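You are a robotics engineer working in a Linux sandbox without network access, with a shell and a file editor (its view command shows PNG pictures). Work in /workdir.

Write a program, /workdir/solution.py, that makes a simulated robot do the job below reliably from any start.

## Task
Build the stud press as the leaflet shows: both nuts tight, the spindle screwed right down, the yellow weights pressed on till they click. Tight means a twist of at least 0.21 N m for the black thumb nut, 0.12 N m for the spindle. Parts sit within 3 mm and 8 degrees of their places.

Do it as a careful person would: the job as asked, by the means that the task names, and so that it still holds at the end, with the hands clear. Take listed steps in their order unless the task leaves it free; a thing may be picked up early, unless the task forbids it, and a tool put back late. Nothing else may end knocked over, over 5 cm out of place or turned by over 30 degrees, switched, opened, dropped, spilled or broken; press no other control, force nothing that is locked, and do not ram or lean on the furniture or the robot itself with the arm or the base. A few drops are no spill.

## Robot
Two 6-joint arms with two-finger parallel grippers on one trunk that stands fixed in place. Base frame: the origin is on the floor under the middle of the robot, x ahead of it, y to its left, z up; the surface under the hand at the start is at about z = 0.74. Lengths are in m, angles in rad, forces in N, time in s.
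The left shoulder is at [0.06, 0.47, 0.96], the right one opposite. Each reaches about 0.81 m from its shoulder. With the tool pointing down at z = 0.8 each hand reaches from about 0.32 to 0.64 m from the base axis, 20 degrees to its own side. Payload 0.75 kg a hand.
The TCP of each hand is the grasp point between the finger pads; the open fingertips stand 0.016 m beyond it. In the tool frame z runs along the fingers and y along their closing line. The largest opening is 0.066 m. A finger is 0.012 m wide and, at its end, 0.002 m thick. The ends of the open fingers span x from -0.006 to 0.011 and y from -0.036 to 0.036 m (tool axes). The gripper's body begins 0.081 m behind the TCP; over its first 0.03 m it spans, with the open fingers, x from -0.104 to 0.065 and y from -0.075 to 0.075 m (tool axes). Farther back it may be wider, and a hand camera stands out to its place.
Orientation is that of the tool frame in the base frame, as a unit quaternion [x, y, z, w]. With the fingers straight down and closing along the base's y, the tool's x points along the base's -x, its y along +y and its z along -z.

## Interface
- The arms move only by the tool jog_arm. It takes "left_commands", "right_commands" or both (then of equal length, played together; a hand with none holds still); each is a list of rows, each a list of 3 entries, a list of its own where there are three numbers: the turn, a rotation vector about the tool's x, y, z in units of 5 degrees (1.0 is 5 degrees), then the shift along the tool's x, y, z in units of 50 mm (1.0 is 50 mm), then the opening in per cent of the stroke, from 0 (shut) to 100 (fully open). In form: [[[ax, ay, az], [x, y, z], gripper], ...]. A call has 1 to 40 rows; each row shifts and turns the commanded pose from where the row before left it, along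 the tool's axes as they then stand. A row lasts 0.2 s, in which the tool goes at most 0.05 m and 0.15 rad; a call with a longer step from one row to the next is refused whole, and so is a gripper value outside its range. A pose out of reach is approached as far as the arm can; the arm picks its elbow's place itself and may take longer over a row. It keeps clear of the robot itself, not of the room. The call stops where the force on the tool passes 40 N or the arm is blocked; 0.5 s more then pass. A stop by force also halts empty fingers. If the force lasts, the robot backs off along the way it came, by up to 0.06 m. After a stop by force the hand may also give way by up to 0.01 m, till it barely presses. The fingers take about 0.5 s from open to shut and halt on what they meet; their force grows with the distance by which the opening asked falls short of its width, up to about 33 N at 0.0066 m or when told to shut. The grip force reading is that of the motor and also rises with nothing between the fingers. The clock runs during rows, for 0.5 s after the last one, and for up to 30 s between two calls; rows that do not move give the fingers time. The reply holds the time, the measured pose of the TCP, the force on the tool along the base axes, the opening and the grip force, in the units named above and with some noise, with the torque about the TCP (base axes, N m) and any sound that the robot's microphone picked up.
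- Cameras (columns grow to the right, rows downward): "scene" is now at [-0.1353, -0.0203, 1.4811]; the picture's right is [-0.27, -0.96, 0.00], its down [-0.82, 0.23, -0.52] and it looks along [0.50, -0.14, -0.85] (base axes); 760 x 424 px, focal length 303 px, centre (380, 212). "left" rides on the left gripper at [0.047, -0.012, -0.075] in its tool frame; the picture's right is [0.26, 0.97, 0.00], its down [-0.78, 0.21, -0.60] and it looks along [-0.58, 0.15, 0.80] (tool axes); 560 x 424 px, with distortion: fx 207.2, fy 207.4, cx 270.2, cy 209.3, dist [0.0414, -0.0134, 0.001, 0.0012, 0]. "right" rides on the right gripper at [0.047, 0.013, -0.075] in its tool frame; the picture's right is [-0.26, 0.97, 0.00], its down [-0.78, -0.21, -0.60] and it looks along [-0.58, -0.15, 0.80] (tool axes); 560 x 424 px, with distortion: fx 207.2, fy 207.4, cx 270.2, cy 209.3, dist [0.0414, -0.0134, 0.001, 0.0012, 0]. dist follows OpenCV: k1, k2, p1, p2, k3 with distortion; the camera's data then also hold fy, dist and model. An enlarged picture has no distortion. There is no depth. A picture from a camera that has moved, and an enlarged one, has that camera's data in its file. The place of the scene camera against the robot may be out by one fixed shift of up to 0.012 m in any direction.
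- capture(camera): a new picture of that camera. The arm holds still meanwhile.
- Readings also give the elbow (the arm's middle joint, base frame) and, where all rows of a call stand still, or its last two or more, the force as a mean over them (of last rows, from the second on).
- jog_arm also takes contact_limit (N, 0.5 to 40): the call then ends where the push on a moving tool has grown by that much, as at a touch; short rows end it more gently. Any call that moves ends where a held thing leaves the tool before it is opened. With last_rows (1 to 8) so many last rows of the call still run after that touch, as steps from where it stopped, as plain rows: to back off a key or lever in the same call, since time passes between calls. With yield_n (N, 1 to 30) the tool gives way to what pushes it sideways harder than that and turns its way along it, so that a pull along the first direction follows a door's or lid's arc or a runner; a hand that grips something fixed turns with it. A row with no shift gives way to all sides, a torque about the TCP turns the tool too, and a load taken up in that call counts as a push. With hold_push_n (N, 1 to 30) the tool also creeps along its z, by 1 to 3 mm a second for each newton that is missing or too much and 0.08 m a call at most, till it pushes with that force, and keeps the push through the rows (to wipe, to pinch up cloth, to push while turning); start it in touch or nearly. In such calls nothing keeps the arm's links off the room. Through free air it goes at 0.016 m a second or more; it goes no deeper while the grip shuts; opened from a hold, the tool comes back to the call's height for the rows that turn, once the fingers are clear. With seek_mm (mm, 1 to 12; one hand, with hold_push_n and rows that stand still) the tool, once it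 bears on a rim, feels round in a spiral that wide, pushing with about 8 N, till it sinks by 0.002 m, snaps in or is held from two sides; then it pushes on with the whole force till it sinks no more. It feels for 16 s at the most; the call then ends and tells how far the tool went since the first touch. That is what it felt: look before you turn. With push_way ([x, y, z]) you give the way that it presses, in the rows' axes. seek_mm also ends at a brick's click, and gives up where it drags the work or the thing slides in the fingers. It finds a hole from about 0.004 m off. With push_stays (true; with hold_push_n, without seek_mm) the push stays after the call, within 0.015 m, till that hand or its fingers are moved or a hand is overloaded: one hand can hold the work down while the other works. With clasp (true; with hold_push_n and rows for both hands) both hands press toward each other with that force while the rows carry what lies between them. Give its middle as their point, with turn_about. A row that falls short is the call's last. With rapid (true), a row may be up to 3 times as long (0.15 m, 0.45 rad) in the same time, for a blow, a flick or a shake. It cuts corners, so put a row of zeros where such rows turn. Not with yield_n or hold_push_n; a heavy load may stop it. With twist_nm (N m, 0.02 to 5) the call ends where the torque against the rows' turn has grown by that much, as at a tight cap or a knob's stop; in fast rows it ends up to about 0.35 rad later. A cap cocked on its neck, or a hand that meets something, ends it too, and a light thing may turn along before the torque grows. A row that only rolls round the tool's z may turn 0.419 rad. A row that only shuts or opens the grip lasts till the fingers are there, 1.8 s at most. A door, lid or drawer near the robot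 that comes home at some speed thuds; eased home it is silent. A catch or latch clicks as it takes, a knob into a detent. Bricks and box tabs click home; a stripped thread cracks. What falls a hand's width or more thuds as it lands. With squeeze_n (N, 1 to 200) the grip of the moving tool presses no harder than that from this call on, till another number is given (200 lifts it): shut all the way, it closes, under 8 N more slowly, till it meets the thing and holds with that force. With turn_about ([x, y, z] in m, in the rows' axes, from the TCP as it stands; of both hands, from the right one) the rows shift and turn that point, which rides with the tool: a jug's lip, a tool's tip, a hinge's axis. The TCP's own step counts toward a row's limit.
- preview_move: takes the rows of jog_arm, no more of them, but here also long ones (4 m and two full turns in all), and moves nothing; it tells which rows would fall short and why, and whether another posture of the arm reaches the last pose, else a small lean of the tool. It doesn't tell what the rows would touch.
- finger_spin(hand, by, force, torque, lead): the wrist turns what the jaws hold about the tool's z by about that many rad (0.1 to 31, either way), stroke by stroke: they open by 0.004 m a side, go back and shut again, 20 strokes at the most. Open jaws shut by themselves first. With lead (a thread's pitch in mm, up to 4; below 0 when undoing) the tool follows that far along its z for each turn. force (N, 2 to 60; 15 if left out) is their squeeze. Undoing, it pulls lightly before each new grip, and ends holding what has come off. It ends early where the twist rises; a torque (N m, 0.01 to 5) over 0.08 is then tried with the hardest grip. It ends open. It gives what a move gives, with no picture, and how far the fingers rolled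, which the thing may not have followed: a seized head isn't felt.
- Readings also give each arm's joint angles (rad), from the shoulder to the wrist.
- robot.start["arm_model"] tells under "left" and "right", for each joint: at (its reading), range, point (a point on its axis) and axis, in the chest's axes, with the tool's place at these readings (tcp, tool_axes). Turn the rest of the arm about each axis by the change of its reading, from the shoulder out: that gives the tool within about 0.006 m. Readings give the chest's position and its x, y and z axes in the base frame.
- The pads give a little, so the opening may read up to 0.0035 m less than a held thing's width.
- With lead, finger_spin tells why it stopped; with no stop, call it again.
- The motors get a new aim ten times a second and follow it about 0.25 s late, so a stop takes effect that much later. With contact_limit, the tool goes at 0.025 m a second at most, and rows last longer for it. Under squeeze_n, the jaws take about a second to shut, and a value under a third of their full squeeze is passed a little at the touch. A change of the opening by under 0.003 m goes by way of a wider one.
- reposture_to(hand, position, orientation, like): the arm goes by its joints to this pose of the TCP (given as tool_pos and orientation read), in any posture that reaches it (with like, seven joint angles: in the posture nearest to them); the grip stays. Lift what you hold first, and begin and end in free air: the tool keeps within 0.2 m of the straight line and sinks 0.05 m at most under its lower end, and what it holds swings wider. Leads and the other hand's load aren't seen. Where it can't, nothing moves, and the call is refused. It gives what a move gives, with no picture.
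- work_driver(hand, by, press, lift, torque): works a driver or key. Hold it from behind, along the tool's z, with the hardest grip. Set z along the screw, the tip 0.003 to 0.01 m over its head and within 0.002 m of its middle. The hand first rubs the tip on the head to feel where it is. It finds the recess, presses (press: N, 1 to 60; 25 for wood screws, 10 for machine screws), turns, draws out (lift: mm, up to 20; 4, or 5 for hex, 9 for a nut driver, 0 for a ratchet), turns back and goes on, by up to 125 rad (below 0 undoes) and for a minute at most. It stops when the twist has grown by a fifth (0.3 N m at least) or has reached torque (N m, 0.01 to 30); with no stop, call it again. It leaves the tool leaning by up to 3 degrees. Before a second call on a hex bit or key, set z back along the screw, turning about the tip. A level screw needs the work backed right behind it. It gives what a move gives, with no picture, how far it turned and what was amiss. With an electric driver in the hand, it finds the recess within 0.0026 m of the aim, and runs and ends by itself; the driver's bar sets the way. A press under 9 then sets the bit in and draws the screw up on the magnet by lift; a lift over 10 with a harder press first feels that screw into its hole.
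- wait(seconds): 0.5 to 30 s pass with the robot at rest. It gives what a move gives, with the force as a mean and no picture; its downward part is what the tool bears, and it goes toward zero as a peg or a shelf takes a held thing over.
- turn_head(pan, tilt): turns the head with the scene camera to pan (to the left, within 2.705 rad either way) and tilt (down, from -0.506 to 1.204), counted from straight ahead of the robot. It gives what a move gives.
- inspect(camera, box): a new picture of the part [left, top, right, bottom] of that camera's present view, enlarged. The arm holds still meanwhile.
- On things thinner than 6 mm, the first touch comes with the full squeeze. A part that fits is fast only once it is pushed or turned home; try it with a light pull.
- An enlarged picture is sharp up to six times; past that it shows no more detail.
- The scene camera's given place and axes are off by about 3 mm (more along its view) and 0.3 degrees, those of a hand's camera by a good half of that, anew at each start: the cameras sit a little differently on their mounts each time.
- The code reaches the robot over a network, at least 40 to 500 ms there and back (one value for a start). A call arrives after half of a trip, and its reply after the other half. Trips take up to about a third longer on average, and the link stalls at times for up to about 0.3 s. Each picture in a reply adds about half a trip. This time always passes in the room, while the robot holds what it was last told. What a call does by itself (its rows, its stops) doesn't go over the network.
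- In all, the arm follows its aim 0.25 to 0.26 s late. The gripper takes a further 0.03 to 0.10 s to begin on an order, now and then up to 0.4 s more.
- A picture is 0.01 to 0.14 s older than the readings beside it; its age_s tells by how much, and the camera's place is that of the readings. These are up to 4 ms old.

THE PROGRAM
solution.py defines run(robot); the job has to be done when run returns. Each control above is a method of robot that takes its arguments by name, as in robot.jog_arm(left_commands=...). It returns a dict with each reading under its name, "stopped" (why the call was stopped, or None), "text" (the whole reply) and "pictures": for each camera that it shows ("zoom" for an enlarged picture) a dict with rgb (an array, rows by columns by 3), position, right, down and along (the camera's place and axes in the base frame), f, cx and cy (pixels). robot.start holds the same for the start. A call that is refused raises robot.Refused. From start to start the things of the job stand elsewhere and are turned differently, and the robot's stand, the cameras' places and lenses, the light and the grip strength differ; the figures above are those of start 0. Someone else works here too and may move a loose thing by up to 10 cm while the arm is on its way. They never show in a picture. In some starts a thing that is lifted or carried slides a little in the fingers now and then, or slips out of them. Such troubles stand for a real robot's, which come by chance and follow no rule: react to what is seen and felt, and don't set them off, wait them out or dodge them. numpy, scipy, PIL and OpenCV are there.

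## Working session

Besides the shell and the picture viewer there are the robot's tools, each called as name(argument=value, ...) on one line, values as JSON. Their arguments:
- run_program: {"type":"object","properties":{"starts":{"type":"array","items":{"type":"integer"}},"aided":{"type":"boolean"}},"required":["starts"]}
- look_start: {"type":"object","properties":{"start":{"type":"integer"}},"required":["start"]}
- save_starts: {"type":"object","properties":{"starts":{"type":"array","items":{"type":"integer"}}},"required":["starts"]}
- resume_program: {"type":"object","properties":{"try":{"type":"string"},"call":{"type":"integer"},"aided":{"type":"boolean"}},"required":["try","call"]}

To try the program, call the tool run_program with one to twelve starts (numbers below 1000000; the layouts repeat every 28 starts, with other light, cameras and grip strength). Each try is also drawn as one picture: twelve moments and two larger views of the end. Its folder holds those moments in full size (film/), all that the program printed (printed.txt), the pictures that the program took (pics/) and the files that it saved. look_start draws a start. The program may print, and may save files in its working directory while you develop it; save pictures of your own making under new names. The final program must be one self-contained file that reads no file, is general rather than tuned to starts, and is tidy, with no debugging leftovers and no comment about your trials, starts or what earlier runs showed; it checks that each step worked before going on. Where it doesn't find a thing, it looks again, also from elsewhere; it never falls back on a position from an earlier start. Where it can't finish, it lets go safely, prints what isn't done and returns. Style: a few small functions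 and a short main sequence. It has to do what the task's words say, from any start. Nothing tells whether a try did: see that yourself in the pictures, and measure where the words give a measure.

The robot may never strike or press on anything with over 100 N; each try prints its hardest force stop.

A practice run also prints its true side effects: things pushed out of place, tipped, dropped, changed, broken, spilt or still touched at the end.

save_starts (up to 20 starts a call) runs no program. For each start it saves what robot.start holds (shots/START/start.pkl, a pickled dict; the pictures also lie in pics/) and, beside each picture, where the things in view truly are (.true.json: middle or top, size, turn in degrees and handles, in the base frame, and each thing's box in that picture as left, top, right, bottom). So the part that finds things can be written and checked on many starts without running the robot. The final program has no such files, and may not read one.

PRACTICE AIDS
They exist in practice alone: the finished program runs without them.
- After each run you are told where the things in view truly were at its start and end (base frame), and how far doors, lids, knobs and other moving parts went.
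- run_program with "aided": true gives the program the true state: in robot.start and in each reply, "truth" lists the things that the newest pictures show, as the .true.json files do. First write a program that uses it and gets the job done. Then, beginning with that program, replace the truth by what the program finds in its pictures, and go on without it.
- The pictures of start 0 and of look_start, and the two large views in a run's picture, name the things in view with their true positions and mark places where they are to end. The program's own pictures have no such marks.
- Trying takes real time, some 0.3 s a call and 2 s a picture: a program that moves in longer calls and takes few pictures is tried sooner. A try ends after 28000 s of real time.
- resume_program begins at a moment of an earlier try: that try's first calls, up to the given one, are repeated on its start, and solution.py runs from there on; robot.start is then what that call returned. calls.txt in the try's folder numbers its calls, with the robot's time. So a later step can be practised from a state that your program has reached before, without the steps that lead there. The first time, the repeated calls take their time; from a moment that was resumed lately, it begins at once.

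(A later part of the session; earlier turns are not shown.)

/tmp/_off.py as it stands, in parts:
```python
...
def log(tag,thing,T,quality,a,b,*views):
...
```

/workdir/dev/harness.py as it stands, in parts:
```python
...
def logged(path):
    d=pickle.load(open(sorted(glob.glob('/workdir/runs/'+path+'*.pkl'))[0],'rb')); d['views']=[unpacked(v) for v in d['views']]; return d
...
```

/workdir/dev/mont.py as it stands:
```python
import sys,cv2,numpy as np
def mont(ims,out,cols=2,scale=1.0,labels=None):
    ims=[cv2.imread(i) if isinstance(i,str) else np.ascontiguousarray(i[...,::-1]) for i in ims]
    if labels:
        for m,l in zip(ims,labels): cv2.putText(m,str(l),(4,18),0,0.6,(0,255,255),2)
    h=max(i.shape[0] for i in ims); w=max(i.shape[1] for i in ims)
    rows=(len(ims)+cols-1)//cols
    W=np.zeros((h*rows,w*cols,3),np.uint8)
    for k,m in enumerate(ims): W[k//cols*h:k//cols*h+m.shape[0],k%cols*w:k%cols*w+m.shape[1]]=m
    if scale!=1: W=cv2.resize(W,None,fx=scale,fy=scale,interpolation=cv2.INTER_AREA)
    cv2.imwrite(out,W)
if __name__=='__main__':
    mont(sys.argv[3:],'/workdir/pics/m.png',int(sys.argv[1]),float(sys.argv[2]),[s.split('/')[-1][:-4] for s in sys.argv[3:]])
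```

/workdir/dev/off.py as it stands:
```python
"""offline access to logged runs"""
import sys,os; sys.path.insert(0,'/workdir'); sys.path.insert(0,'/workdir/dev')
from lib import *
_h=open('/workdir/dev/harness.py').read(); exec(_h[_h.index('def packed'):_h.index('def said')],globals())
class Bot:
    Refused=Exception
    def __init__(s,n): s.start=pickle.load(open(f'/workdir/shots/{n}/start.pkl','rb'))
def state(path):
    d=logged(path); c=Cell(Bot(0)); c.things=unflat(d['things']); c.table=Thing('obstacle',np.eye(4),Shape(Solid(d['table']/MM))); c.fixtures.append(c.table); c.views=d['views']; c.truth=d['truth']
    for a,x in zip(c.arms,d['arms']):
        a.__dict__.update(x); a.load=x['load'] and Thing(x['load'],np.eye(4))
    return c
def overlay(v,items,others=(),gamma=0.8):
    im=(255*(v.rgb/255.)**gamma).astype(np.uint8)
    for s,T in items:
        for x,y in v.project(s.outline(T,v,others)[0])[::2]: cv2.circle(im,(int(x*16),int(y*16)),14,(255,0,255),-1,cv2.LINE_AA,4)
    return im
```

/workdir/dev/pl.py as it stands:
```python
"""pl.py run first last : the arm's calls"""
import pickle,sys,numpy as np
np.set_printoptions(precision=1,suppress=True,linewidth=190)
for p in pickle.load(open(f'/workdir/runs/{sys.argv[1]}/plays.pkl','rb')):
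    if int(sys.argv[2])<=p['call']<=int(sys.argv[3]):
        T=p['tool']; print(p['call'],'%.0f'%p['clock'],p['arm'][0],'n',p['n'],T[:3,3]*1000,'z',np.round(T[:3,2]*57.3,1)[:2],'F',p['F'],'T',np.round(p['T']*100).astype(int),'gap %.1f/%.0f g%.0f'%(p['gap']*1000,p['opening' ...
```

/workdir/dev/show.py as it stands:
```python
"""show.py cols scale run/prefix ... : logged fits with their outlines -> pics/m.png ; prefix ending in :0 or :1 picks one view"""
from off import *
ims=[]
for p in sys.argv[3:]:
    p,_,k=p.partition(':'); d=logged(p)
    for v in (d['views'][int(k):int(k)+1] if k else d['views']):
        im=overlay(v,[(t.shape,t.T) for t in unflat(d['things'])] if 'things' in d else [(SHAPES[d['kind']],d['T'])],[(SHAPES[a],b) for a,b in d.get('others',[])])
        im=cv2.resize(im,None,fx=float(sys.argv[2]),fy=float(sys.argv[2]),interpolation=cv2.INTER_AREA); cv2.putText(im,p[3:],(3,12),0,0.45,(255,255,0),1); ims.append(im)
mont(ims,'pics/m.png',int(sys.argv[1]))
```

```bash
cd /workdir && f(){ awk -v a=$2 -v b=$3 '{n=substr($0,2,4)+0} n>=a&&n<=b' runs/031_start$1/log.txt | cut -c1-175; }; grep -H TROUBLE runs/031_start{0,1,3,5,7,10,12}/log.txt | grep -v washer | cut -c10-150; echo; f 0 700 790 | tail -n 42
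```

```text
start0/log.txt:[ 675    832] TROUBLE do_step Trouble("the nut doesn't sit right")
start1/log.txt:[ 845   1335] TROUBLE do_step Trouble("the nut doesn't sit right")
start1/log.txt:[ 858   1360] TROUBLE look_round Trouble('the right arm was stopped in row 21 (right hand): the force on the tool passed its l
start1/log.txt:[ 871   1385] TROUBLE look_round Trouble('the right arm was stopped in row 21 (right hand): the force on the tool passed its l
start1/log.txt:[ 886   1409] TROUBLE shift Trouble('neither hand can take the nut')
start1/log.txt:[ 898   1426] TROUBLE shift Trouble('neither hand can take the nut')
start1/log.txt:[ 906   1440] TROUBLE shift Trouble('neither hand can take the nut')
start3/log.txt:[  59    110] TROUBLE pick Trouble("the punch isn't where it was")
start3/log.txt:[ 136    205] TROUBLE pick Trouble("the punch isn't where it was")
start3/log.txt:[ 761   1059] TROUBLE park Trouble('the right arm was stopped in row 1 (right hand): the held thing left the tool; the command
start5/log.txt:[ 336    556] TROUBLE pick Trouble("the ram plate isn't where it was")
start7/log.txt:[ 177    263] TROUBLE pick Trouble("the fence isn't where it was")
start7/log.txt:[ 921   1164] TROUBLE pick Trouble("the spindle isn't where it was")
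start10/log.txt:[  45     97] TROUBLE pick Trouble("the ram plate isn't where it was")
start12/log.txt:[ 507    668] TROUBLE push_home Trouble("the cross bar doesn't go home")
start12/log.txt:[ 564    738] TROUBLE push_home Trouble("the cross bar doesn't go home")

[ 704    882]    stroke 0.1 {'hold_push_n': 3} False rolled 5.53 grip 33 F [0.4 1.3 3.1] T [ -40. -130.   50.] gap 26.7 
[ 706    882]     align bed [317.   -2.9 741.4] lean 0.3 d [ 0.5 -0.1  1.4] [ 0.1 -0.3  0.2] q 0.48
[ 706    882]     measure nut [331.4 -58.5 886.1] lean 0.0 d [-0.1  0.2  0.4] [0. 0. 0.] q 0.51
[ 706    882]    height 6.6 yaw 43
[ 717    900]    stroke 0.1 {'hold_push_n': 3} False rolled 5.75 grip 33 F [-2.7 -4.1  7.3] T [-170.   60.   60.] gap 26.3 
[ 719    900]     align bed [316.7  -3.2 741.6] lean 0.1 d [-0.4 -0.3  1.6] [-0.  -0.1  0.1] q 0.47
[ 719    900]     measure nut [330.9 -58.8 884.8] lean 0.0 d [-0.2 -0.1  0.4] [0. 0. 0.] q 0.51
[ 719    900]    height 5.3 yaw 74
[ 731    919]    stroke 0.1 {} False rolled 5.76 grip 33 F [0.6 1.2 2. ] T [-70. 170.  70.] gap 26.0 
[ 733    919]     align bed [317.   -3.1 741.3] lean 0.3 d [0.4 0.1 1.3] [ 0.  -0.3 -0.1] q 0.47
[ 733    919]     measure nut [331.4 -58.6 883.8] lean 0.0 d [ 0.2  0.2 -0.2] [0. 0. 0.] q 0.53
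[ 733    919]    height 4.3 yaw -77
[ 741    937]    stroke 0.1 {} False rolled 5.75 grip 33 F [ 4.3  4.5 -2.8] T [-10.  50.  80.] gap 26.2 
[ 743    937]     align bed [317.2  -3.1 741.1] lean 0.4 d [0.2 0.  1.1] [-0.  -0.4 -0. ] q 0.47
[ 743    937]     measure nut [331.5 -58.7 882.7] lean 0.0 d [ 0.  -0.1 -0.6] [0. 0. 0.] q 0.53
[ 743    937]    height 3.2 yaw -46
[ 752    955]    stroke 0.1 {} False rolled 5.77 grip 33 F [ 1.1  0.3 -0.2] T [ -50. -170.   80.] gap 26.0 
[ 754    955]     align bed [317.1  -3.2 741.4] lean 0.4 d [-0.1 -0.1  1.4] [ 0.  -0.4  0. ] q 0.47
[ 754    955]     measure nut [331.4 -58.7 881.6] lean 0.0 d [-0.   0.  -0.7] [0. 0. 0.] q 0.53
[ 754    955]    height 2.1 yaw -17
[ 764    974]    stroke 0.1 {} False rolled 5.75 grip 33 F [ 2.2  1.8 -1.1] T [-70.  20.  50.] gap 26.1 
[ 766    974]     align bed [317.4  -3.2 741.3] lean 0.4 d [ 0.3 -0.   1.3] [-0.1 -0.4 -0. ] q 0.47
[ 766    974]     measure nut [331.7 -58.8 880.3] lean 0.0 d [ 0.  -0.  -1.1] [0. 0. 0.] q 0.54
[ 766    974]    height 0.8 yaw 14
[ 774    990]    stroke 0.1 {} True rolled 3.66 grip 33 F [-0.4 -0.6  0.3] T [ 150.    0. -150.] gap 26.0 stopped in row 14 (right hand): the torque grew by the amount asked; 
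[ 776    990]     align bed [316.5  -3.1 742.2] lean 0.6 d [-0.9  0.1  2.2] [-0.6 -0.2 -0.1] q 0.46
[ 776    990]     measure nut [330.3 -59.6 877.9] lean 0.0 d [-0.5 -0.9 -1.8] [0. 0. 0.] q 0.55
[ 776    990]    height -1.6 yaw -16
[ 776    990] > tighten R nut@[330, -60, 878]
[ 788   1006]    stroke 0.3 {} True rolled 0.27 grip 33 F [ 0.8  0.2 -0.4] T [200. 130. -10.] gap 26.2 stopped in row 7 (right hand): the torque grew by the amount asked; the 
[ 790   1006]     align bed [316.6  -3.1 741.3] lean 0.2 d [ 0.1 -0.   1.3] [ 0.  -0.2 -0.1] q 0.42
[ 790   1006]     measure nut [330.8 -59.  879.4] lean 0.0 d [0.5 0.7 1.4] [0. 0. 0.] q 0.55
[ 790   1006]    height -0.1 yaw -31
```

```bash
cd /workdir && cat > dev/lg.sh <<'E'
#!/bin/bash
# lg.sh run first last : log lines
awk -v a=$2 -v b=$3 '{n=substr($0,2,4)+0} n>=a&&n<=b' /workdir/runs/$1/log.txt | sed 's/\[ */[/g; s/  */ /g' | cut -c1-${W:-150}
E
chmod +x dev/lg.sh; dev/lg.sh 031_start0 655 700; echo; dev/lg.sh 031_start1 825 872
```

```text
[657 815] measure nut [475. -290.2 740.3] lean 0.8 d [1. -0.3 0.3] [-0.6 -0.5 -0. ] q 0.48
[661 820] check_load nut [327.6 -56.5 904.9] lean 0.4 d [-0.1 0.1 0.4] [0.1 0.1 -0. ] q 0.51
[662 820] align bed [316.5 -1.9 741.1] lean 0.2 d [-0.6 0.3 1.1] [0.2 -0.1 0.1] q 0.51
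[669 827] peck 14.5 True [0.2 0.5 11. ] [0.3 0.3 0.1] F [0.3 0.4 0.6] T [-50. 40. -20.] gap 26.9 
[670 828] home 7.7 [0.6 1.1 7.9] [0.5 -0. -0. ] F [2.8 3.1 9.6] T [-110. 130. 50.] gap 26.9 False
[675 832] align bed [317. -1.5 739.9] lean 0.5 d [0.4 0.4 -0.1] [0.4 -0.2 0.8] q 0.46
[675 832] measure nut [330.2 -57.1 890.9] lean 1.1 d [0.7 1.4 3.7] [-1. 0.5 -0. ] q 0.48
[675 832] TROUBLE do_step Trouble("the nut doesn't sit right")
[675 832] > clear_hands
[681 842] > survey
[687 842] follow_bed bed [317. -2.3 740. ] lean 0.0 d [0.1 -0.8 0. ] [0. 0. -0.6] q 0.46
[687 842] find bed 0.17 (array([316.2, -2.3, 740. ]), 0)
[687 842] > look_round nut [block@[548, 243, 740] rest@[379, -267, 740] weight@[698, -258, 740]] [[0.4 0.5 0.7] [0.3 -0.1 0.9]]
[689 851] find nut hand 0.19 (array([464.1, 468.1, 754.8]), 91)
[692 860] find nut hand 0.51 (array([329.1, -59. , 892.4]), 0)
[693 860] find nut hand 0.48 (array([329.6, -58.4, 889.9]), 0)
[693 860] bed bed@[317, -2, 740] 104 lacks [] clutter 6
[693 860] > do_step step11:nut
[693 860] > screw_down nut@[330, -58, 887]
[696 868] align bed [316.5 -2.8 741.7] lean 0.2 d [-0.4 -1.3 1.7] [0.1 -0.1 -1. ] q 0.41
[696 868] measure nut [330.8 -58.6 886.9] lean 0.0 d [2.6 1.3 -0.3] [0. 0. 0.] q 0.50
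[696 868] height 7.4 yaw 0

[828 1316] check_load nut [266.8 -42.1 902.7] lean 1.8 d [-0.7 0.1 1. ] [-0. 1.7 -0. ] q 0.58
[829 1316] align bed [273.7 18.9 739.8] lean 0.1 d [0.3 1. -0.2] [-0. 0.1 -0. ] q 0.56
[839 1329] peck 14.5 True [0.1 0. 11.2] [-0.8 0.2 0. ] F [-2.9 -3.4 -0.4] T [50. 0. -10.] gap 26.7 
[840 1330] home 7.7 [-0.1 0.2 7.7] [-0. 0.3 -0.3] F [2.3 3.7 0.2] T [-180. 50. 30.] gap 26.7 False
[845 1335] align bed [274.7 18.5 737.1] lean 0.1 d [1. -0.4 -2.9] [-0. -0.1 0. ] q 0.51
[845 1335] measure nut [270.8 -38.9 891.3] lean 0.5 d [0.7 0.1 4.1] [0.2 0.4 0. ] q 0.60
[845 1335] TROUBLE do_step Trouble("the nut doesn't sit right")
[845 1335] > clear_hands
[851 1347] > survey
[857 1347] follow_bed bed [274. 18.2 740. ] lean 0.0 d [-0.7 -0.3 0. ] [0. 0. 0.] q 0.49
[857 1347] find bed 0.14 (array([284.3, 19. , 740. ]), 0)
[857 1347] find nut 0.33 (array([487. , -634.8, 757.3]), 88)
[857 1347] > look_round nut [block@[480, 376, 740] rest@[286, -205, 740] weight@[426, -239, 740]] [[0.5 -0.6 0.8] [0.3 -0. 0.9]]
[858 1360] ! right right joints allow a turn about the tool's z of: [2.967, -2.967] | stops so far: 1, the hardest at 40 N | stopped in row 21 (right 
[858 1360] TROUBLE look_round Trouble('the right arm was stopped in row 21 (right hand): the force on the tool passed its limit at 40 N (the readings 
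[858 1360] > clear_hands
[864 1371] > survey
[870 1371] follow_bed bed [274. 18.2 740. ] lean 0.0 d [-0.7 -0.3 0. ] [0. 0. -0.] q 0.47
[870 1371] find bed 0.10 (array([309.2, -6.4, 740. ]), 0)
[870 1371] find nut 0.37 (array([484.5, -633.3, 754.9]), 89)
[870 1371] > look_round nut [block@[480, 376, 740] rest@[286, -205, 740] weight@[426, -239, 740]] [[0.5 -0.6 0.8] [0.3 -0. 0.9]]
[871 1385] ! right right joints allow a turn about the tool's z of: [2.967, -2.967] | stops so far: 2, the hardest at 40 N | stopped in row 21 (right 
[871 1385] TROUBLE look_round Trouble('the right arm was stopped in row 21 (right hand): the force on the tool passed its limit at 40 N (the readings 
[871 1385] > clear_hands
```

```bash
cd /workdir && python3 dev/pl.py 031_start1 857 860; ./py dev/show.py 2 0.8 031_start1/s0857_survey 031_start1/v0845_align:0 031_start1/v0845_align:1 031_start1/v0845_measure:1 2>&1 | tail -n 3; ls runs/031_start1 | grep -E "^(s08[4-7]|v084)"
```

```text
858 1360 r n 21 [ 506.  -640.8  915.8] z [ 2.8 -2.2] F [ 2.3 -0.5 -4.5] T [11  1 13] gap 65.9/66 g0  right joints allow a turn about the tool's z of: [2.967, -2.967] | stops so far: 1, the hardest at 40 N | stop
859 1361 l n 1 [ 233.4  469.7 1105.4] z [0.7 0.9] F [ 0.  -0.8 -0.8] T [ 2 -4 -2] gap 41.5/41 g0  
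860 1362 r n 1 [ 506.2 -641.6  917.9] z [ 2.7 -2.4] F [ 2.1 -1.1 -4.7] T [21 -6 19] gap 65.9/66 g0  
                              ~~~~~~^^^
  File "<string>", line 11, in logged
IndexError: list index out of range
s0845_trouble.pkl
s0858_trouble.pkl
s0871_trouble.pkl
v0845_align_bed.pkl
v0845_measure_nut.pkl
```

```bash
cd /workdir && ./py dev/show.py 2 0.9 031_start1/v0857_follow 031_start1/v0845_align:0 031_start1/v0845_align:1 031_start1/v0845_measure:1 2>&1 | tail -n 3; cat dev/off.py | head -30; ./py - <<'E'
from PIL import Image
print(Image.open('/workdir/pics/m.png').size)
E
```

```text
"""offline access to logged runs"""
import sys,os; sys.path.insert(0,'/workdir'); sys.path.insert(0,'/workdir/dev')
from lib import *
_h=open('/workdir/dev/harness.py').read(); exec(_h[_h.index('def packed'):_h.index('def said')],globals())
class Bot:
    Refused=Exception
    def __init__(s,n): s.start=pickle.load(open(f'/workdir/shots/{n}/start.pkl','rb'))
def state(path):
    d=logged(path); c=Cell(Bot(0)); c.things=unflat(d['things']); c.table=Thing('obstacle',np.eye(4),Shape(Solid(d['table']/MM))); c.fixtures.append(c.table); c.views=d['views']; c.truth=d['truth']
    for a,x in zip(c.arms,d['arms']):
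        a.__dict__.update(x); a.load=x['load'] and Thing(x['load'],np.eye(4))
    return c
def overlay(v,items,others=(),gamma=0.8):
    im=(255*(v.rgb/255.)**gamma).astype(np.uint8)
    for s,T in items:
        for x,y in v.project(s.outline(T,v,others)[0])[::2]: cv2.circle(im,(int(x*16),int(y*16)),14,(255,0,255),-1,cv2.LINE_AA,4)
    return im
(3682, 1250)
```

View /workdir/pics/m.png

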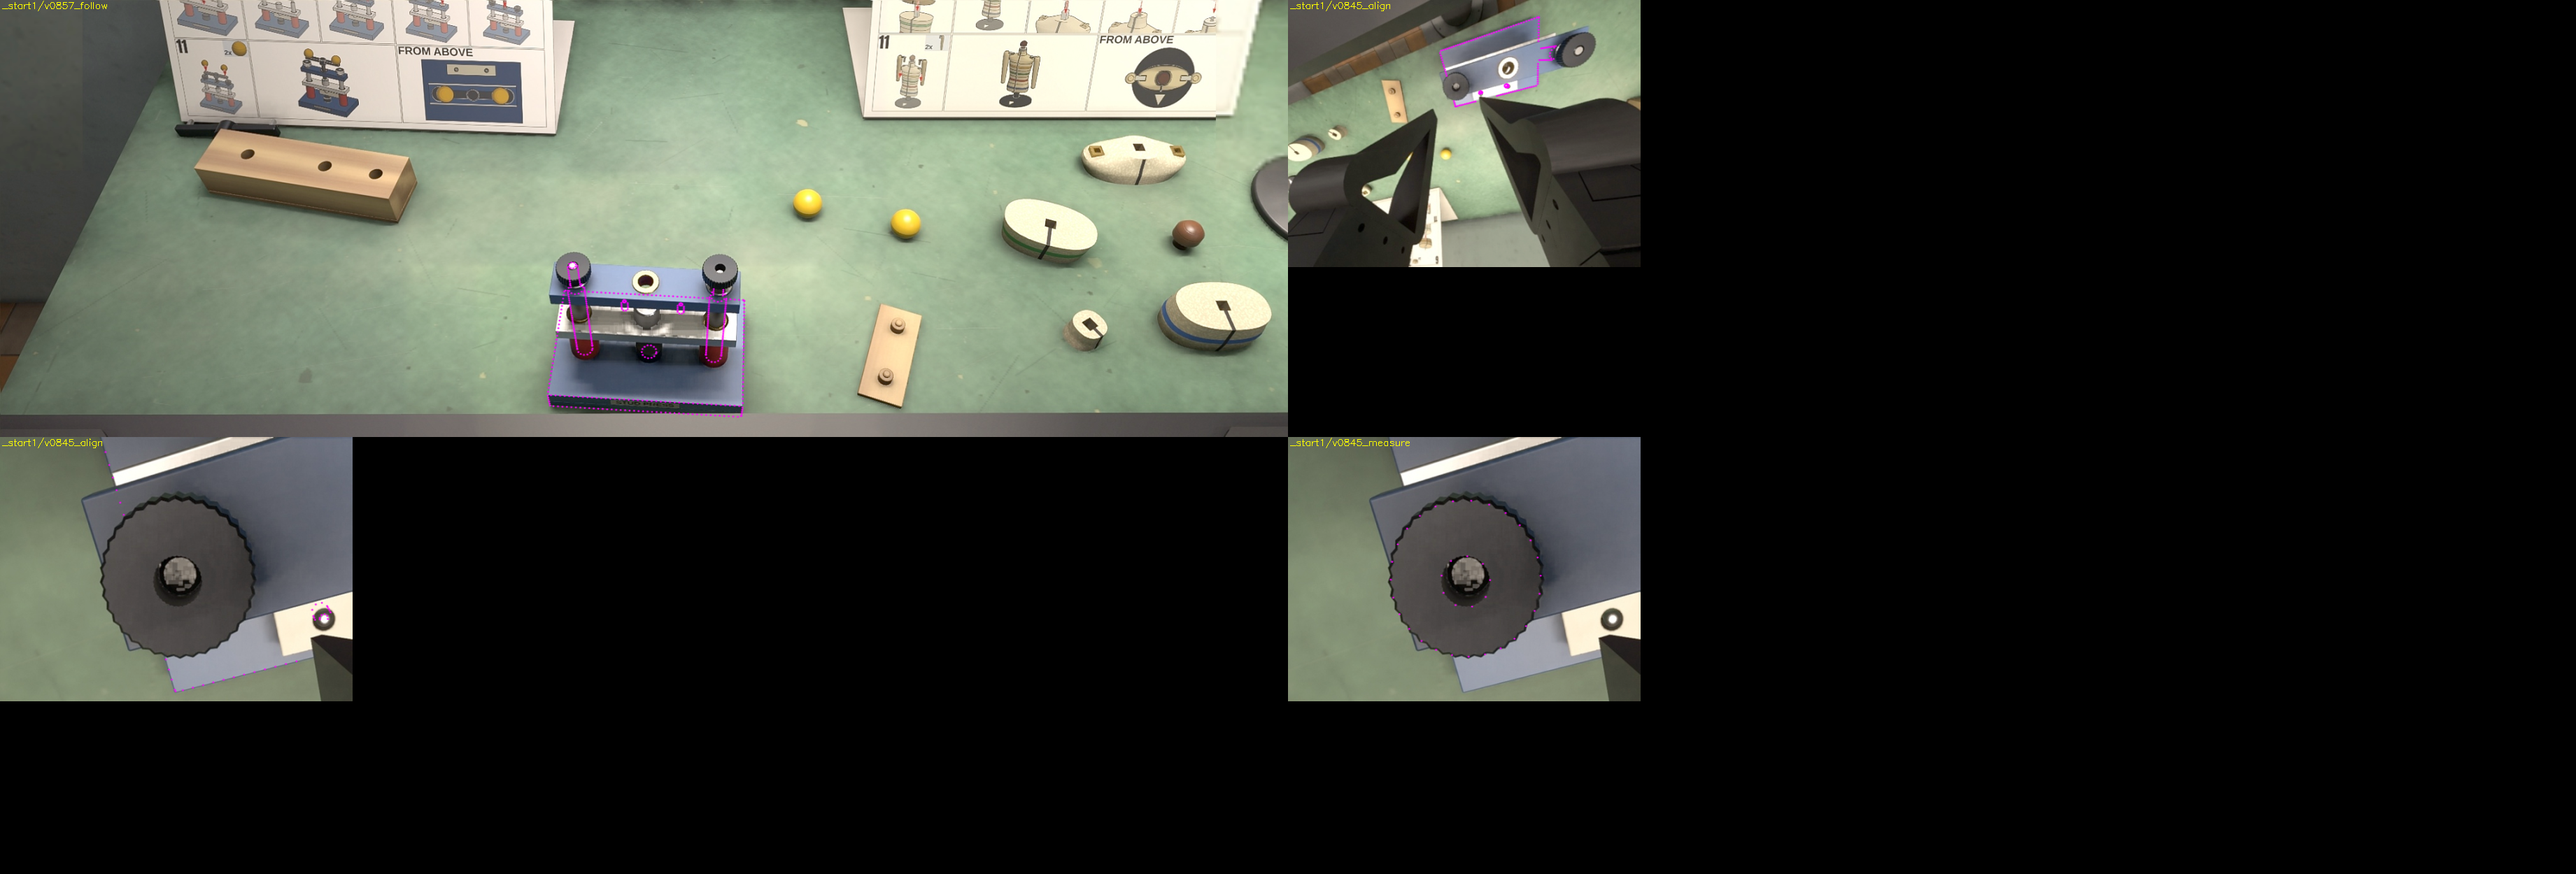

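```bash
cd /workdir && ./py - <<'E'
import json,glob,numpy as np,re
names={}
for n in range(14):
    for f in glob.glob(f'shots/{n}/**/*scene*.true.json',recursive=True):
        d=json.load(open(f)); d=d if isinstance(d,list) else d.get('things',d)
        for t in d:
            names.setdefault(t['name'],[]).append((n,np.round(t['centre'],2).tolist(),np.round(t.get('size',[0]),3).tolist()))
for k,v in names.items():
    if not any(w in k for w in ('press bed','anvil','fence','ram','punch','cross','spring','bush','washer','nut','spindle','weight')):
        c=np.array([x[1] for x in v]); print(k,len(v),'size',v[0][2],'x',c[:,0].min(),c[:,0].max(),'y',c[:,1].min(),c[:,1].max(),'z',c[:,2].max())
        if 'stand' in k or 'post' in k: print([x[1][:2] for x in v])
for s in (0,1,2,3,5,7,10,12):
    z=[];l=[]
    for line in open(f'runs/031_start{s}/log.txt'):
        m=re.search(r'align bed \[(.*?)\] lean (\S+)',line)
        if m: z.append(float(m[1].split()[2])-740); l.append(float(m[2]))
    z=np.array(z); print(s,len(z),'z pct',np.percentile(z,[0,5,25,50,75,95,100]).round(1),'lean',np.percentile(l,[50,95,100]).round(1))
E
```

```text
0 69 z pct [-0.6 -0.1  0.5  0.9  1.4  2.2  2.4] lean [0.1 0.5 0.6]
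1 38 z pct [-2.9 -1.3 -0.2  0.2  0.7  1.3  1.7] lean [0.1 0.3 0.7]
2 73 z pct [-1.  -0.   0.2  0.7  1.4  1.9  2.5] lean [0.2 0.6 0.7]
3 26 z pct [-0.8 -0.3  0.2  0.3  0.6  1.3  1.7] lean [0.1 0.5 0.5]
5 74 z pct [-1.   0.2  0.5  0.7  1.5  2.4  2.6] lean [0.2 0.6 0.8]
7 73 z pct [-3.9 -0.8 -0.3  0.3  0.6  1.   1.4] lean [0.1 0.4 0.7]
10 19 z pct [-1.4 -0.5 -0.1  0.3  0.7  0.8  1. ] lean [0.1 0.4 0.6]
12 23 z pct [-0.5 -0.1  0.2  0.6  1.1  1.5  1.7] lean [0.2 0.5 1.3]
```

```bash
cd /workdir && ls shots/1 shots/1/pics; python3 - <<'E'
import json,glob
f=glob.glob('/workdir/shots/1/**/*.true.json',recursive=True); print(f)
for g in f:
    d=json.load(open(g)); print(type(d),[t['name'] for t in (d if isinstance(d,list) else d['things'])])
E
./py - <<'E'
from off import *
seen={}
for s in (0,1,2,3,5,7,10,12):
    d=logged(f'031_start{s}/s00*survey')
    print(s,{k:(np.round(v[0]['centre'],2).tolist(),np.round(v[0].get('size',0),2).tolist()) for k,v in d['truth'].items() if 'stand' in k or 'form' in k or 'post' in k or 'rod' in k})
print(list(d['truth']))
E
ls runs/031_start1/pics | head -5
```

```text
shots/1:
pics
start.pkl

shots/1/pics:
000_left.json
000_left.png
000_left.true.json
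000_right.json
000_right.png
000_right.true.json
000_scene.json
000_scene.png
000_scene.true.json
['/workdir/shots/1/pics/000_scene.true.json', '/workdir/shots/1/pics/000_right.true.json', '/workdir/shots/1/pics/000_left.true.json']
<class 'dict'> ['press bed', 'black anvil die', 'white fence bar', 'ram plate', 'steel punch die', 'blue cross bar', 'red rubber spring', 'brass guide bush', 'thick washer', 'red rubber spring', 'brass guide bush', 'thick washer', 'black thumb nut', 'black thumb nut', 'spindle', 'yellow fly weight']
<class 'dict'> ['press bed', 'black anvil die', 'white fence bar', 'ram plate', 'steel punch die', 'blue cross bar', 'red rubber spring', 'brass guide bush', 'thick washer', 'red rubber spring', 'brass guide bush', 'thick washer', 'black thumb nut', 'black thumb nut', 'spindle', 'yellow fly weight']
<class 'dict'> ['press bed', 'black anvil die', 'white fence bar', 'ram plate', 'steel punch die', 'blue cross bar', 'red rubber spring', 'brass guide bush', 'thick washer', 'red rubber spring', 'brass guide bush', 'thick washer', 'black thumb nut', 'black thumb nut', 'spindle', 'yellow fly weight']
0 {}
1 {}
2 {}
3 {}
5 {}
7 {}
10 {}
12 {}
['press bed', 'black anvil die', 'white fence bar', 'ram plate', 'steel punch die', 'blue cross bar', 'red rubber spring', 'brass guide bush', 'thick washer', 'black thumb nut', 'spindle', 'yellow fly weight']
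000_left.json
000_left.png
000_right.json
000_right.png
000_scene.json
```

```bash
cd /workdir && ./py - <<'E'
from lib import *
ims=[]
for n in range(14):
    im=cv2.imread(f'shots/{n}/pics/000_scene.png')[:300,380:760,::-1].copy()
    cv2.putText(im,str(n),(3,14),0,0.5,(255,255,0),1); ims.append(im)
mont(ims,'pics/m.png',5)
E
```

```text
(no output)
```

View /workdir/pics/m.png

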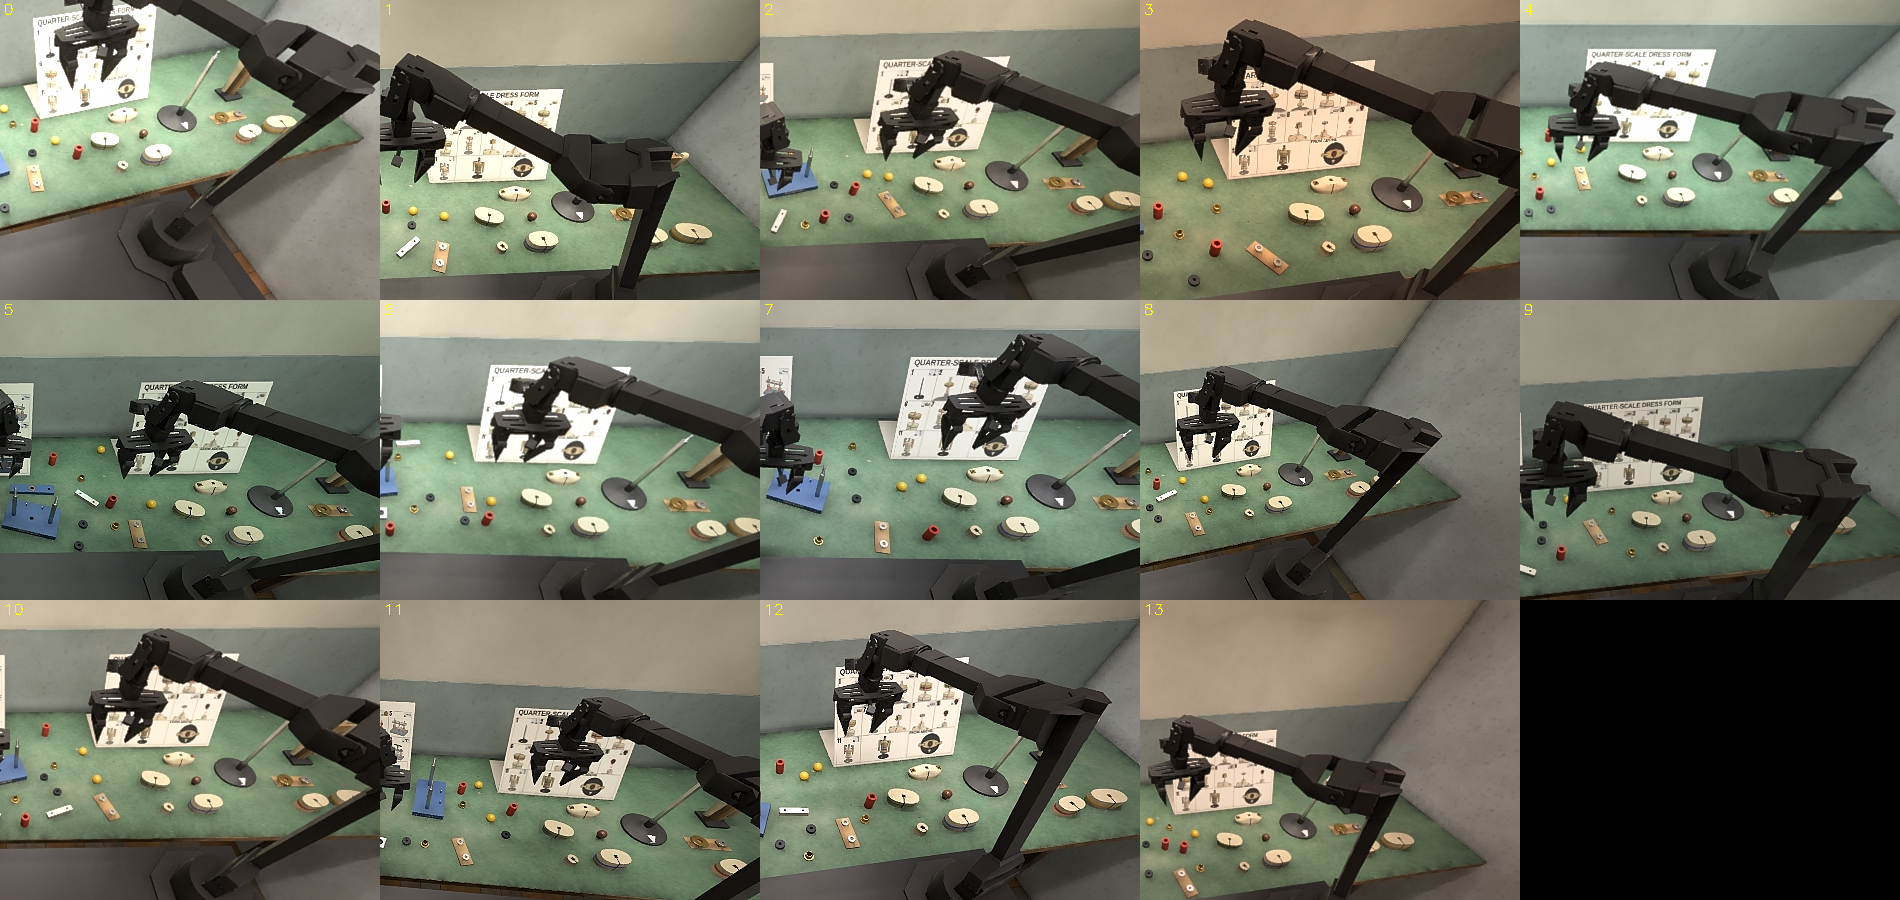

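```bash
cd /workdir && dev/lg.sh 031_start12 478 508 | grep -v "^.*> " ; echo; dev/lg.sh 031_start12 552 564 | grep -E "peck|home|TROUBLE"; dev/lg.sh 031_start12 600 624 | grep -E "peck|home|TROUBLE|measure"; python3 dev/pl.py 031_start12 500 507;  for s in 7 0 2 5; do echo "== $s"; awk '/step13/{p=1} /DONE step13/{p=0} p' runs/031_start$s/log.txt | grep -E "stroke|height|home|line_up" | sed 's/\[ */[/g; s/  */ /g' | awk '/stroke/{printf "%s | ", substr($0,index($0,"stroke")+7,48)} /height/{print $(NF-2),$NF} /home|line/{print}' ; done
```

```text
[488 648] peck 33.0 False [0.5 -0.7 33.3] [0.7 0.2 0.1] F [-3.3 7.1 0.1] T [-230. -20. -50.] gap 31.7 
[491 649] check_load cross bar [314.3 -4.9 896. ] lean 1.6 d [-0.1 0.1 0.1] [0.1 0.1 0. ] q 0.71
[498 655] peck 33.0 False [-0.2 -0.3 34.3] [0.2 0.5 0.1] F [-2.4 5.4 0.1] T [-140. -40. 40.] gap 31.7 
[501 656] check_load cross bar [310.1 -7.4 896.8] lean 0.5 d [-0.3 0.3 0.7] [0.2 0.1 0.2] q 0.66
[503 658] peck 33.0 True [0.7 1.2 29.7] [0.7 0.7 0.2] F [-0.3 -0.2 -1.4] T [70. 50. 60.] gap 31.7 
[507 668] TROUBLE push_home Trouble("the cross bar doesn't go home")

[560 728] peck 33.0 True [0.3 1.2 27.5] [-0.1 0.6 -0. ] F [-0.7 4.5 -3.9] T [60. -130. -160.] gap 31.8 
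[564 738] TROUBLE push_home Trouble("the cross bar doesn't go home")
[601 778] measure cross bar [325.1 160. 740. ] lean 0.6 d [-0.2 -0.2 -0. ] [0.1 -0.6 0.2] q 0.59
[618 796] peck 33.0 True [0.1 0.9 27.4] [0.7 -0. -0. ] F [-0.3 2.3 -4.2] T [-100. 10. -10.] gap 31.5 
[619 798] home 0.0 [-0.1 0.5 0.3] [0.1 0.3 -0.1] F [0.2 -1.3 7.5] T [300. 10. 0.] gap 31.5 False
[624 802] measure cross bar [310.1 -6.2 861.2] lean 0.8 d [-1. 0.4 0.2] [-0.2 -0.8 0.1] q 0.52
502 657 l n 1 [311.4 -11.1 911.6] z [0.4 0.6] F [-3.6  5.4 -5.9] T [-4 -5  4] gap 31.7/0 g26  
503 658 l n 1 [312.5 -11.6 907.5] z [0.3 0.5] F [-0.3 -0.2 -1.4] T [7 5 6] gap 31.7/0 g26  
504 660 l n 7 [312.7 -11.5 880.6] z [ 0.9 -0. ] F [-1.  -1.   9.2] T [29 24 -3] gap 31.7/0 g26  
505 663 l n 10 [312.6 -11.5 880.6] z [ 0.9 -0. ] F [0.1 0.9 2.6] T [-3  5 -4] gap 31.7/0 g26 {'hold_push_n': 3, 'push_way': [np.float64(0.003821509731238458), np.float64(-0.01464142389054829), np.float64(0.9998855058304577)]} 
506 665 l n 10 [312.5 -11.4 880.7] z [1. 0.] F [0.1 0.3 2.3] T [8 9 1] gap 31.7/0 g26 {'hold_push_n': 6, 'push_way': [np.float64(0.004053305753249197), np.float64(-0.014888554472497083), np.float64(0.9998809437418983)]} 
507 668 l n 10 [312.6 -11.5 880.7] z [ 1.1 -0. ] F [ 0.5 -0.2  5.6] T [18 13 -6] gap 31.7/0 g27 {'hold_push_n': 10, 'push_way': [np.float64(0.00358711621842395), np.float64(-0.016762916166380662), np.float64(0.9998530578234149)]} 
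== 7
[991 1305] home 28.0 [-1.5 0.6 26.2] [0.1 0.3 -0.5] F [4.5 -4. -1.3] T [20. 130. -80.] gap 10.8 False
28.5 1
0.1 {'hold_push_n': 3} False rolled 3.13 grip 28 | 26.0 3
0.1 {} False rolled 3.13 grip 28 F [-1. -1.9 0.6 | 22.5 3
0.1 {} False rolled 3.12 grip 28 F [1. 1. -1.9]  | 19.1 4
0.1 {} False rolled 3.13 grip 28 F [2.4 4.9 -1.2 | 15.6 5
0.1 {} False rolled 3.12 grip 29 F [-1.2 0.9 -7. | 11.9 6
0.1 {} False rolled 3.13 grip 28 F [3.1 4.6 -3.8 | 8.3 7
0.1 {} False rolled 3.13 grip 28 F [0.2 0.1 0.1] | 5.0 8
0.1 {} False rolled 3.13 grip 28 F [0.2 -0.2 -1. | 1.3 8
0.1 {} True rolled 0.84 grip 28 F [0.9 1.9 3.9]  | -0.4 -40
0.17 {} True rolled 0.36 grip 28 F [1.5 2.1 2. ] | -0.2 -48
0.17 {} True rolled 0.25 grip 28 F [1.1 2.4 3.1] | -0.4 -51
[1129 1472] > line_up R spindle@[318, -4, 845]
== 0
[1016 1314] home 28.0 [1. 0.1 26.6] [0.3 -0.4 -0.3] F [-0.1 -1.9 1.6] T [-110. -60. 30.] gap 10.8 False
28.3 1
0.1 {'hold_push_n': 3} False rolled 3.13 grip 33 | 25.0 2
0.1 {} False rolled 3.13 grip 34 F [0.9 0.1 -1.9 | 21.1 3
0.1 {} False rolled 3.12 grip 33 F [2.5 2.9 -5.8 | 17.5 3
0.1 {} False rolled 3.13 grip 33 F [3.3 4.7 -6.5 | 13.9 4
0.1 {} False rolled 3.13 grip 34 F [1.9 2.7 -6.8 | 10.5 5
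0.1 {} False rolled 3.12 grip 34 F [2.6 4. -7.2] | 7.5 6
0.1 {} False rolled 3.12 grip 33 F [3.5 5.3 -4.2 | 3.7 7
0.1 {} False rolled 3.12 grip 33 F [3.3 5.8 -1.5 | 0.5 8
0.1 {} True rolled 0.27 grip 33 F [-0.4 -0.8 3.2 | 0.3 2
0.17 {} True rolled 0.37 grip 33 F [0.2 1.8 1.9] | -0.6 -7
0.17 {} True rolled 0.22 grip 32 F [1.6 2.6 1.1] | -0.9 -9
[1154 1482] > line_up R spindle@[316, -2, 844]
== 2
[1021 1586] home 28.0 [-0.1 0.7 26.7] [-0.3 -0.2 0.5] F [0.1 1.1 1.3] T [10. 120. -10.] gap 11.0 False
27.6 4
0.1 {'hold_push_n': 3} False rolled 3.13 grip 27 | 24.2 4
0.1 {} False rolled 3.13 grip 27 F [-1.5 -0.9 -1 | 20.7 4
0.1 {} False rolled 3.14 grip 27 F [2.5 2.4 -0.6 | 17.5 5
0.1 {} False rolled 3.12 grip 27 F [1.2 1.6 -3.9 | 13.9 6
0.1 {} False rolled 3.13 grip 27 F [1.2 2.6 -3.3 | 10.2 6
0.1 {} False rolled 3.14 grip 27 F [0. -0.8 -5.7 | 6.9 7
0.1 {} False rolled 3.13 grip 27 F [-1.9 -4.7 -0 | 3.5 7
0.1 {} True rolled 3.09 grip 27 F [0.2 1.5 0.5]  | 0.0 17
0.17 {} True rolled 0.10 grip 27 F [0.4 1.6 0.2] | -0.1 11
0.17 {} True rolled 0.36 grip 26 F [1.2 0.1 0.2] | -0.6 3
[1158 1783] > line_up R spindle@[290, -20, 844]
0.33 {} False rolled 0.13 grip 26 F [0.4 -0.7 -0 | -0.8 4
0.33 {} False rolled 0.14 grip 27 F [2.2 2.6 -0. | -0.8 4
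== 5
[904 1416] home 28.0 [-0.2 0.3 28.2] [-0.1 0.1 0.2] F [1.6 -3.6 5.6] T [130. 390. -70.] gap 21.3 False
29.0 -1
0.1 {'hold_push_n': 3} False rolled 3.13 grip 33 | 24.6 1
0.1 {} False rolled 3.12 grip 33 F [-2.7 1. 0. ] | 21.4 2
0.1 {} False rolled 3.13 grip 33 F [-0.6 -2. -0. | 17.7 3
0.1 {} False rolled 3.12 grip 33 F [0.4 -2.4 -5. | 14.1 4
0.1 {} False rolled 3.13 grip 33 F [-0.6 0.7 0.6 | 10.5 5
0.1 {} False rolled 3.13 grip 33 F [1.5 -3. -2.7 | 7.0 6
0.1 {} False rolled 3.12 grip 33 F [0.3 -1.1 -0. | 3.6 7
0.1 {} True rolled 3.12 grip 33 F [0.3 -0.8 0.9] | 0.1 8
0.17 {} True rolled 0.04 grip 33 F [1.3 -0.9 1.9 | 0.7 4
0.17 {} True rolled 0.29 grip 33 F [1.7 -0.7 1.2 | 0.9 -0
[1013 1567] > line_up L spindle@[296, 6, 846]
```

```bash
cd /workdir && g(){ echo "== $1"; dev/lg.sh 031_start$1 $2 $3 | grep -vE "clear_hands|survey|follow_bed|find bed"; }; g 3 52 76; g 3 132 156 | head -12; g 5 330 356 | head; g 7 172 196 | head -8;  g 7 915 940 | head -12; g 10 40 62 | head -8
```

```text
== 3
[52 76] bed bed@[460, -3, 740] -84 lacks [] clutter 5
[52 76] > do_step step0:anvil
[52 76] > shift [ram plate@[288, 205, 740] fence@[327, -3, 740] punch@[277, 134, 740]]
[52 76] > pick L punch@[277, 134, 740] hold0~0w22
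[55 107] measure punch [274.7 134.7 740. ] lean 0.0 d [-2.4 0.6 0. ] [0. 0. 0.] q 0.34
[59 110] measure punch [276.2 135.3 740. ] lean 0.0 d [1.4 0.6 0. ] [0. 0. 0.] q 0.28
[59 110] TROUBLE pick Trouble("the punch isn't where it was")
[76 121] find punch 0.17 (array([284.7, -523.6, 740. ]), 0)
[76 121] > look_round punch [bed@[460, -3, 740] block@[512, 246, 740] cross bar@[402, 239, 740]] [[0.3 0.1 0.8]]
== 3
[133 197] measure ram plate [300.8 256.7 740. ] lean 0.0 d [1. -0.5 0. ] [0. 0. -0.3] q 0.75
[133 197] > shift [punch@[267, 134, 805]/161]
[133 197] > pick L punch@[267, 134, 805]/161 hold-128~0w22
[136 205] measure punch [265.8 133.9 805.2] lean 161.3 d [-1.7 -0.2 0. ] [0.5 0.2 0.2] q 0.06
[136 205] TROUBLE pick Trouble("the punch isn't where it was")
[153 216] > look_round punch [bed@[460, -3, 740] block@[512, 246, 740] cross bar@[402, 239, 740]] [[0.3 0.3 0.8] [0.3 0.1 0.8]]
[155 228] find punch hand 0.00 (array([512.4, 210.5, 752. ]), 0)
== 5
[332 543] align bed [297. 6.1 740.4] lean 0.0 d [-0.2 -0. 0.4] [-0. -0. 0.] q 0.50
[332 543] measure bush [299.5 -51.5 809.4] lean 1.2 d [-0. 0.4 2.9] [0.2 -1.1 -0. ] q 0.54
[332 543] DONE step5:bush cpu 114 real 496
[332 543] > do_step step6:ram plate
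[332 543] > shift [ram plate@[238, 200, 740]] [[L hold7~0w38 0.2346] [R hold7~0w38 0.5171] [R hold15~0w38 0.963]]
[332 543] > pick L ram plate@[238, 200, 740] hold30~0w38
[336 556] measure ram plate [244.8 204.2 740. ] lean 0.0 d [7. 4.7 0. ] [0. 0. -3.1] q 0.10
[336 556] TROUBLE pick Trouble("the ram plate isn't where it was")
[348 568] > look_round ram plate [block@[446, 130, 740] cross bar@[460, -131, 740] rest@[282, -447, 740]] [[0.3 0.2 0.7]]
== 7
[174 259] align bed [317.8 -3.5 740.3] lean 0.0 d [0.1 0. 0.3] [0. -0. -0.1] q 0.58
[174 259] measure anvil [317.8 -3.7 750. ] lean 0.2 d [0.1 -0.2 -0.5] [0.2 0. -0. ] q 0.73
[174 259] DONE step0:anvil cpu 58 real 271
[174 259] > do_step step1:fence
[174 259] > pick L fence@[299, 141, 740] hold0~0w18
[177 263] measure fence [303.1 134.4 740. ] lean 0.0 d [3.8 -6.4 0. ] [0. 0. 1.4] q 0.10
[177 263] TROUBLE pick Trouble("the fence isn't where it was")
== 7
[915 1146] stroke 0.3 {} True rolled 0.07 grip 28 F [-1.2 0. 0. ] T [70. 60. -90.] gap 26.6 stopped in row 3 (right hand): the torque grew by the amou
[917 1146] align bed [317.6 -4. 741.2] lean 0.4 d [-0.1 -0.1 1.2] [-0.1 0.4 0. ] q 0.53
[917 1146] measure nut [351.7 -50.7 878.9] lean 0.0 d [0. -0. 0.1] [0. 0. 0.] q 0.55
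[917 1146] height -0.6 yaw -21
[917 1146] DONE step12:nut cpu 169 real 1235
[917 1146] > do_step step13:spindle
[917 1146] > shift [spindle@[515, 341, 742]/81] [[L hold-7~0w22 0.08073] [L hold-15~0w22 0.0838] [L hold-22~0w22 0.08887]]
[917 1146] > pick L spindle@[515, 341, 742]/81 hold-75~0w12
[921 1164] measure spindle [517.6 342.9 743. ] lean 82.2 d [2.8 1.5 1. ] [1.1 -1.5 -2.9] q 0.27
[921 1164] TROUBLE pick Trouble("the spindle isn't where it was")
[933 1176] find spindle 0.29 (array([426.9, 403.3, 743.5]), 29)
== 10
[42 69] find spindle 0.37 (array([621.1, 311.4, 749. ]), 87)
[42 69] bed bed@[505, -9, 740] -76 lacks [] clutter 5
[42 69] > do_step step0:anvil
[42 69] > shift [ram plate@[354, 64, 740]]
[42 69] > pick L ram plate@[354, 64, 740] hold0~0w38
[45 97] measure ram plate [341. 86. 740.] lean 0.0 d [-12.7 22.3 0. ] [0. 0. -0.3] q 0.19
[45 97] TROUBLE pick Trouble("the ram plate isn't where it was")
```

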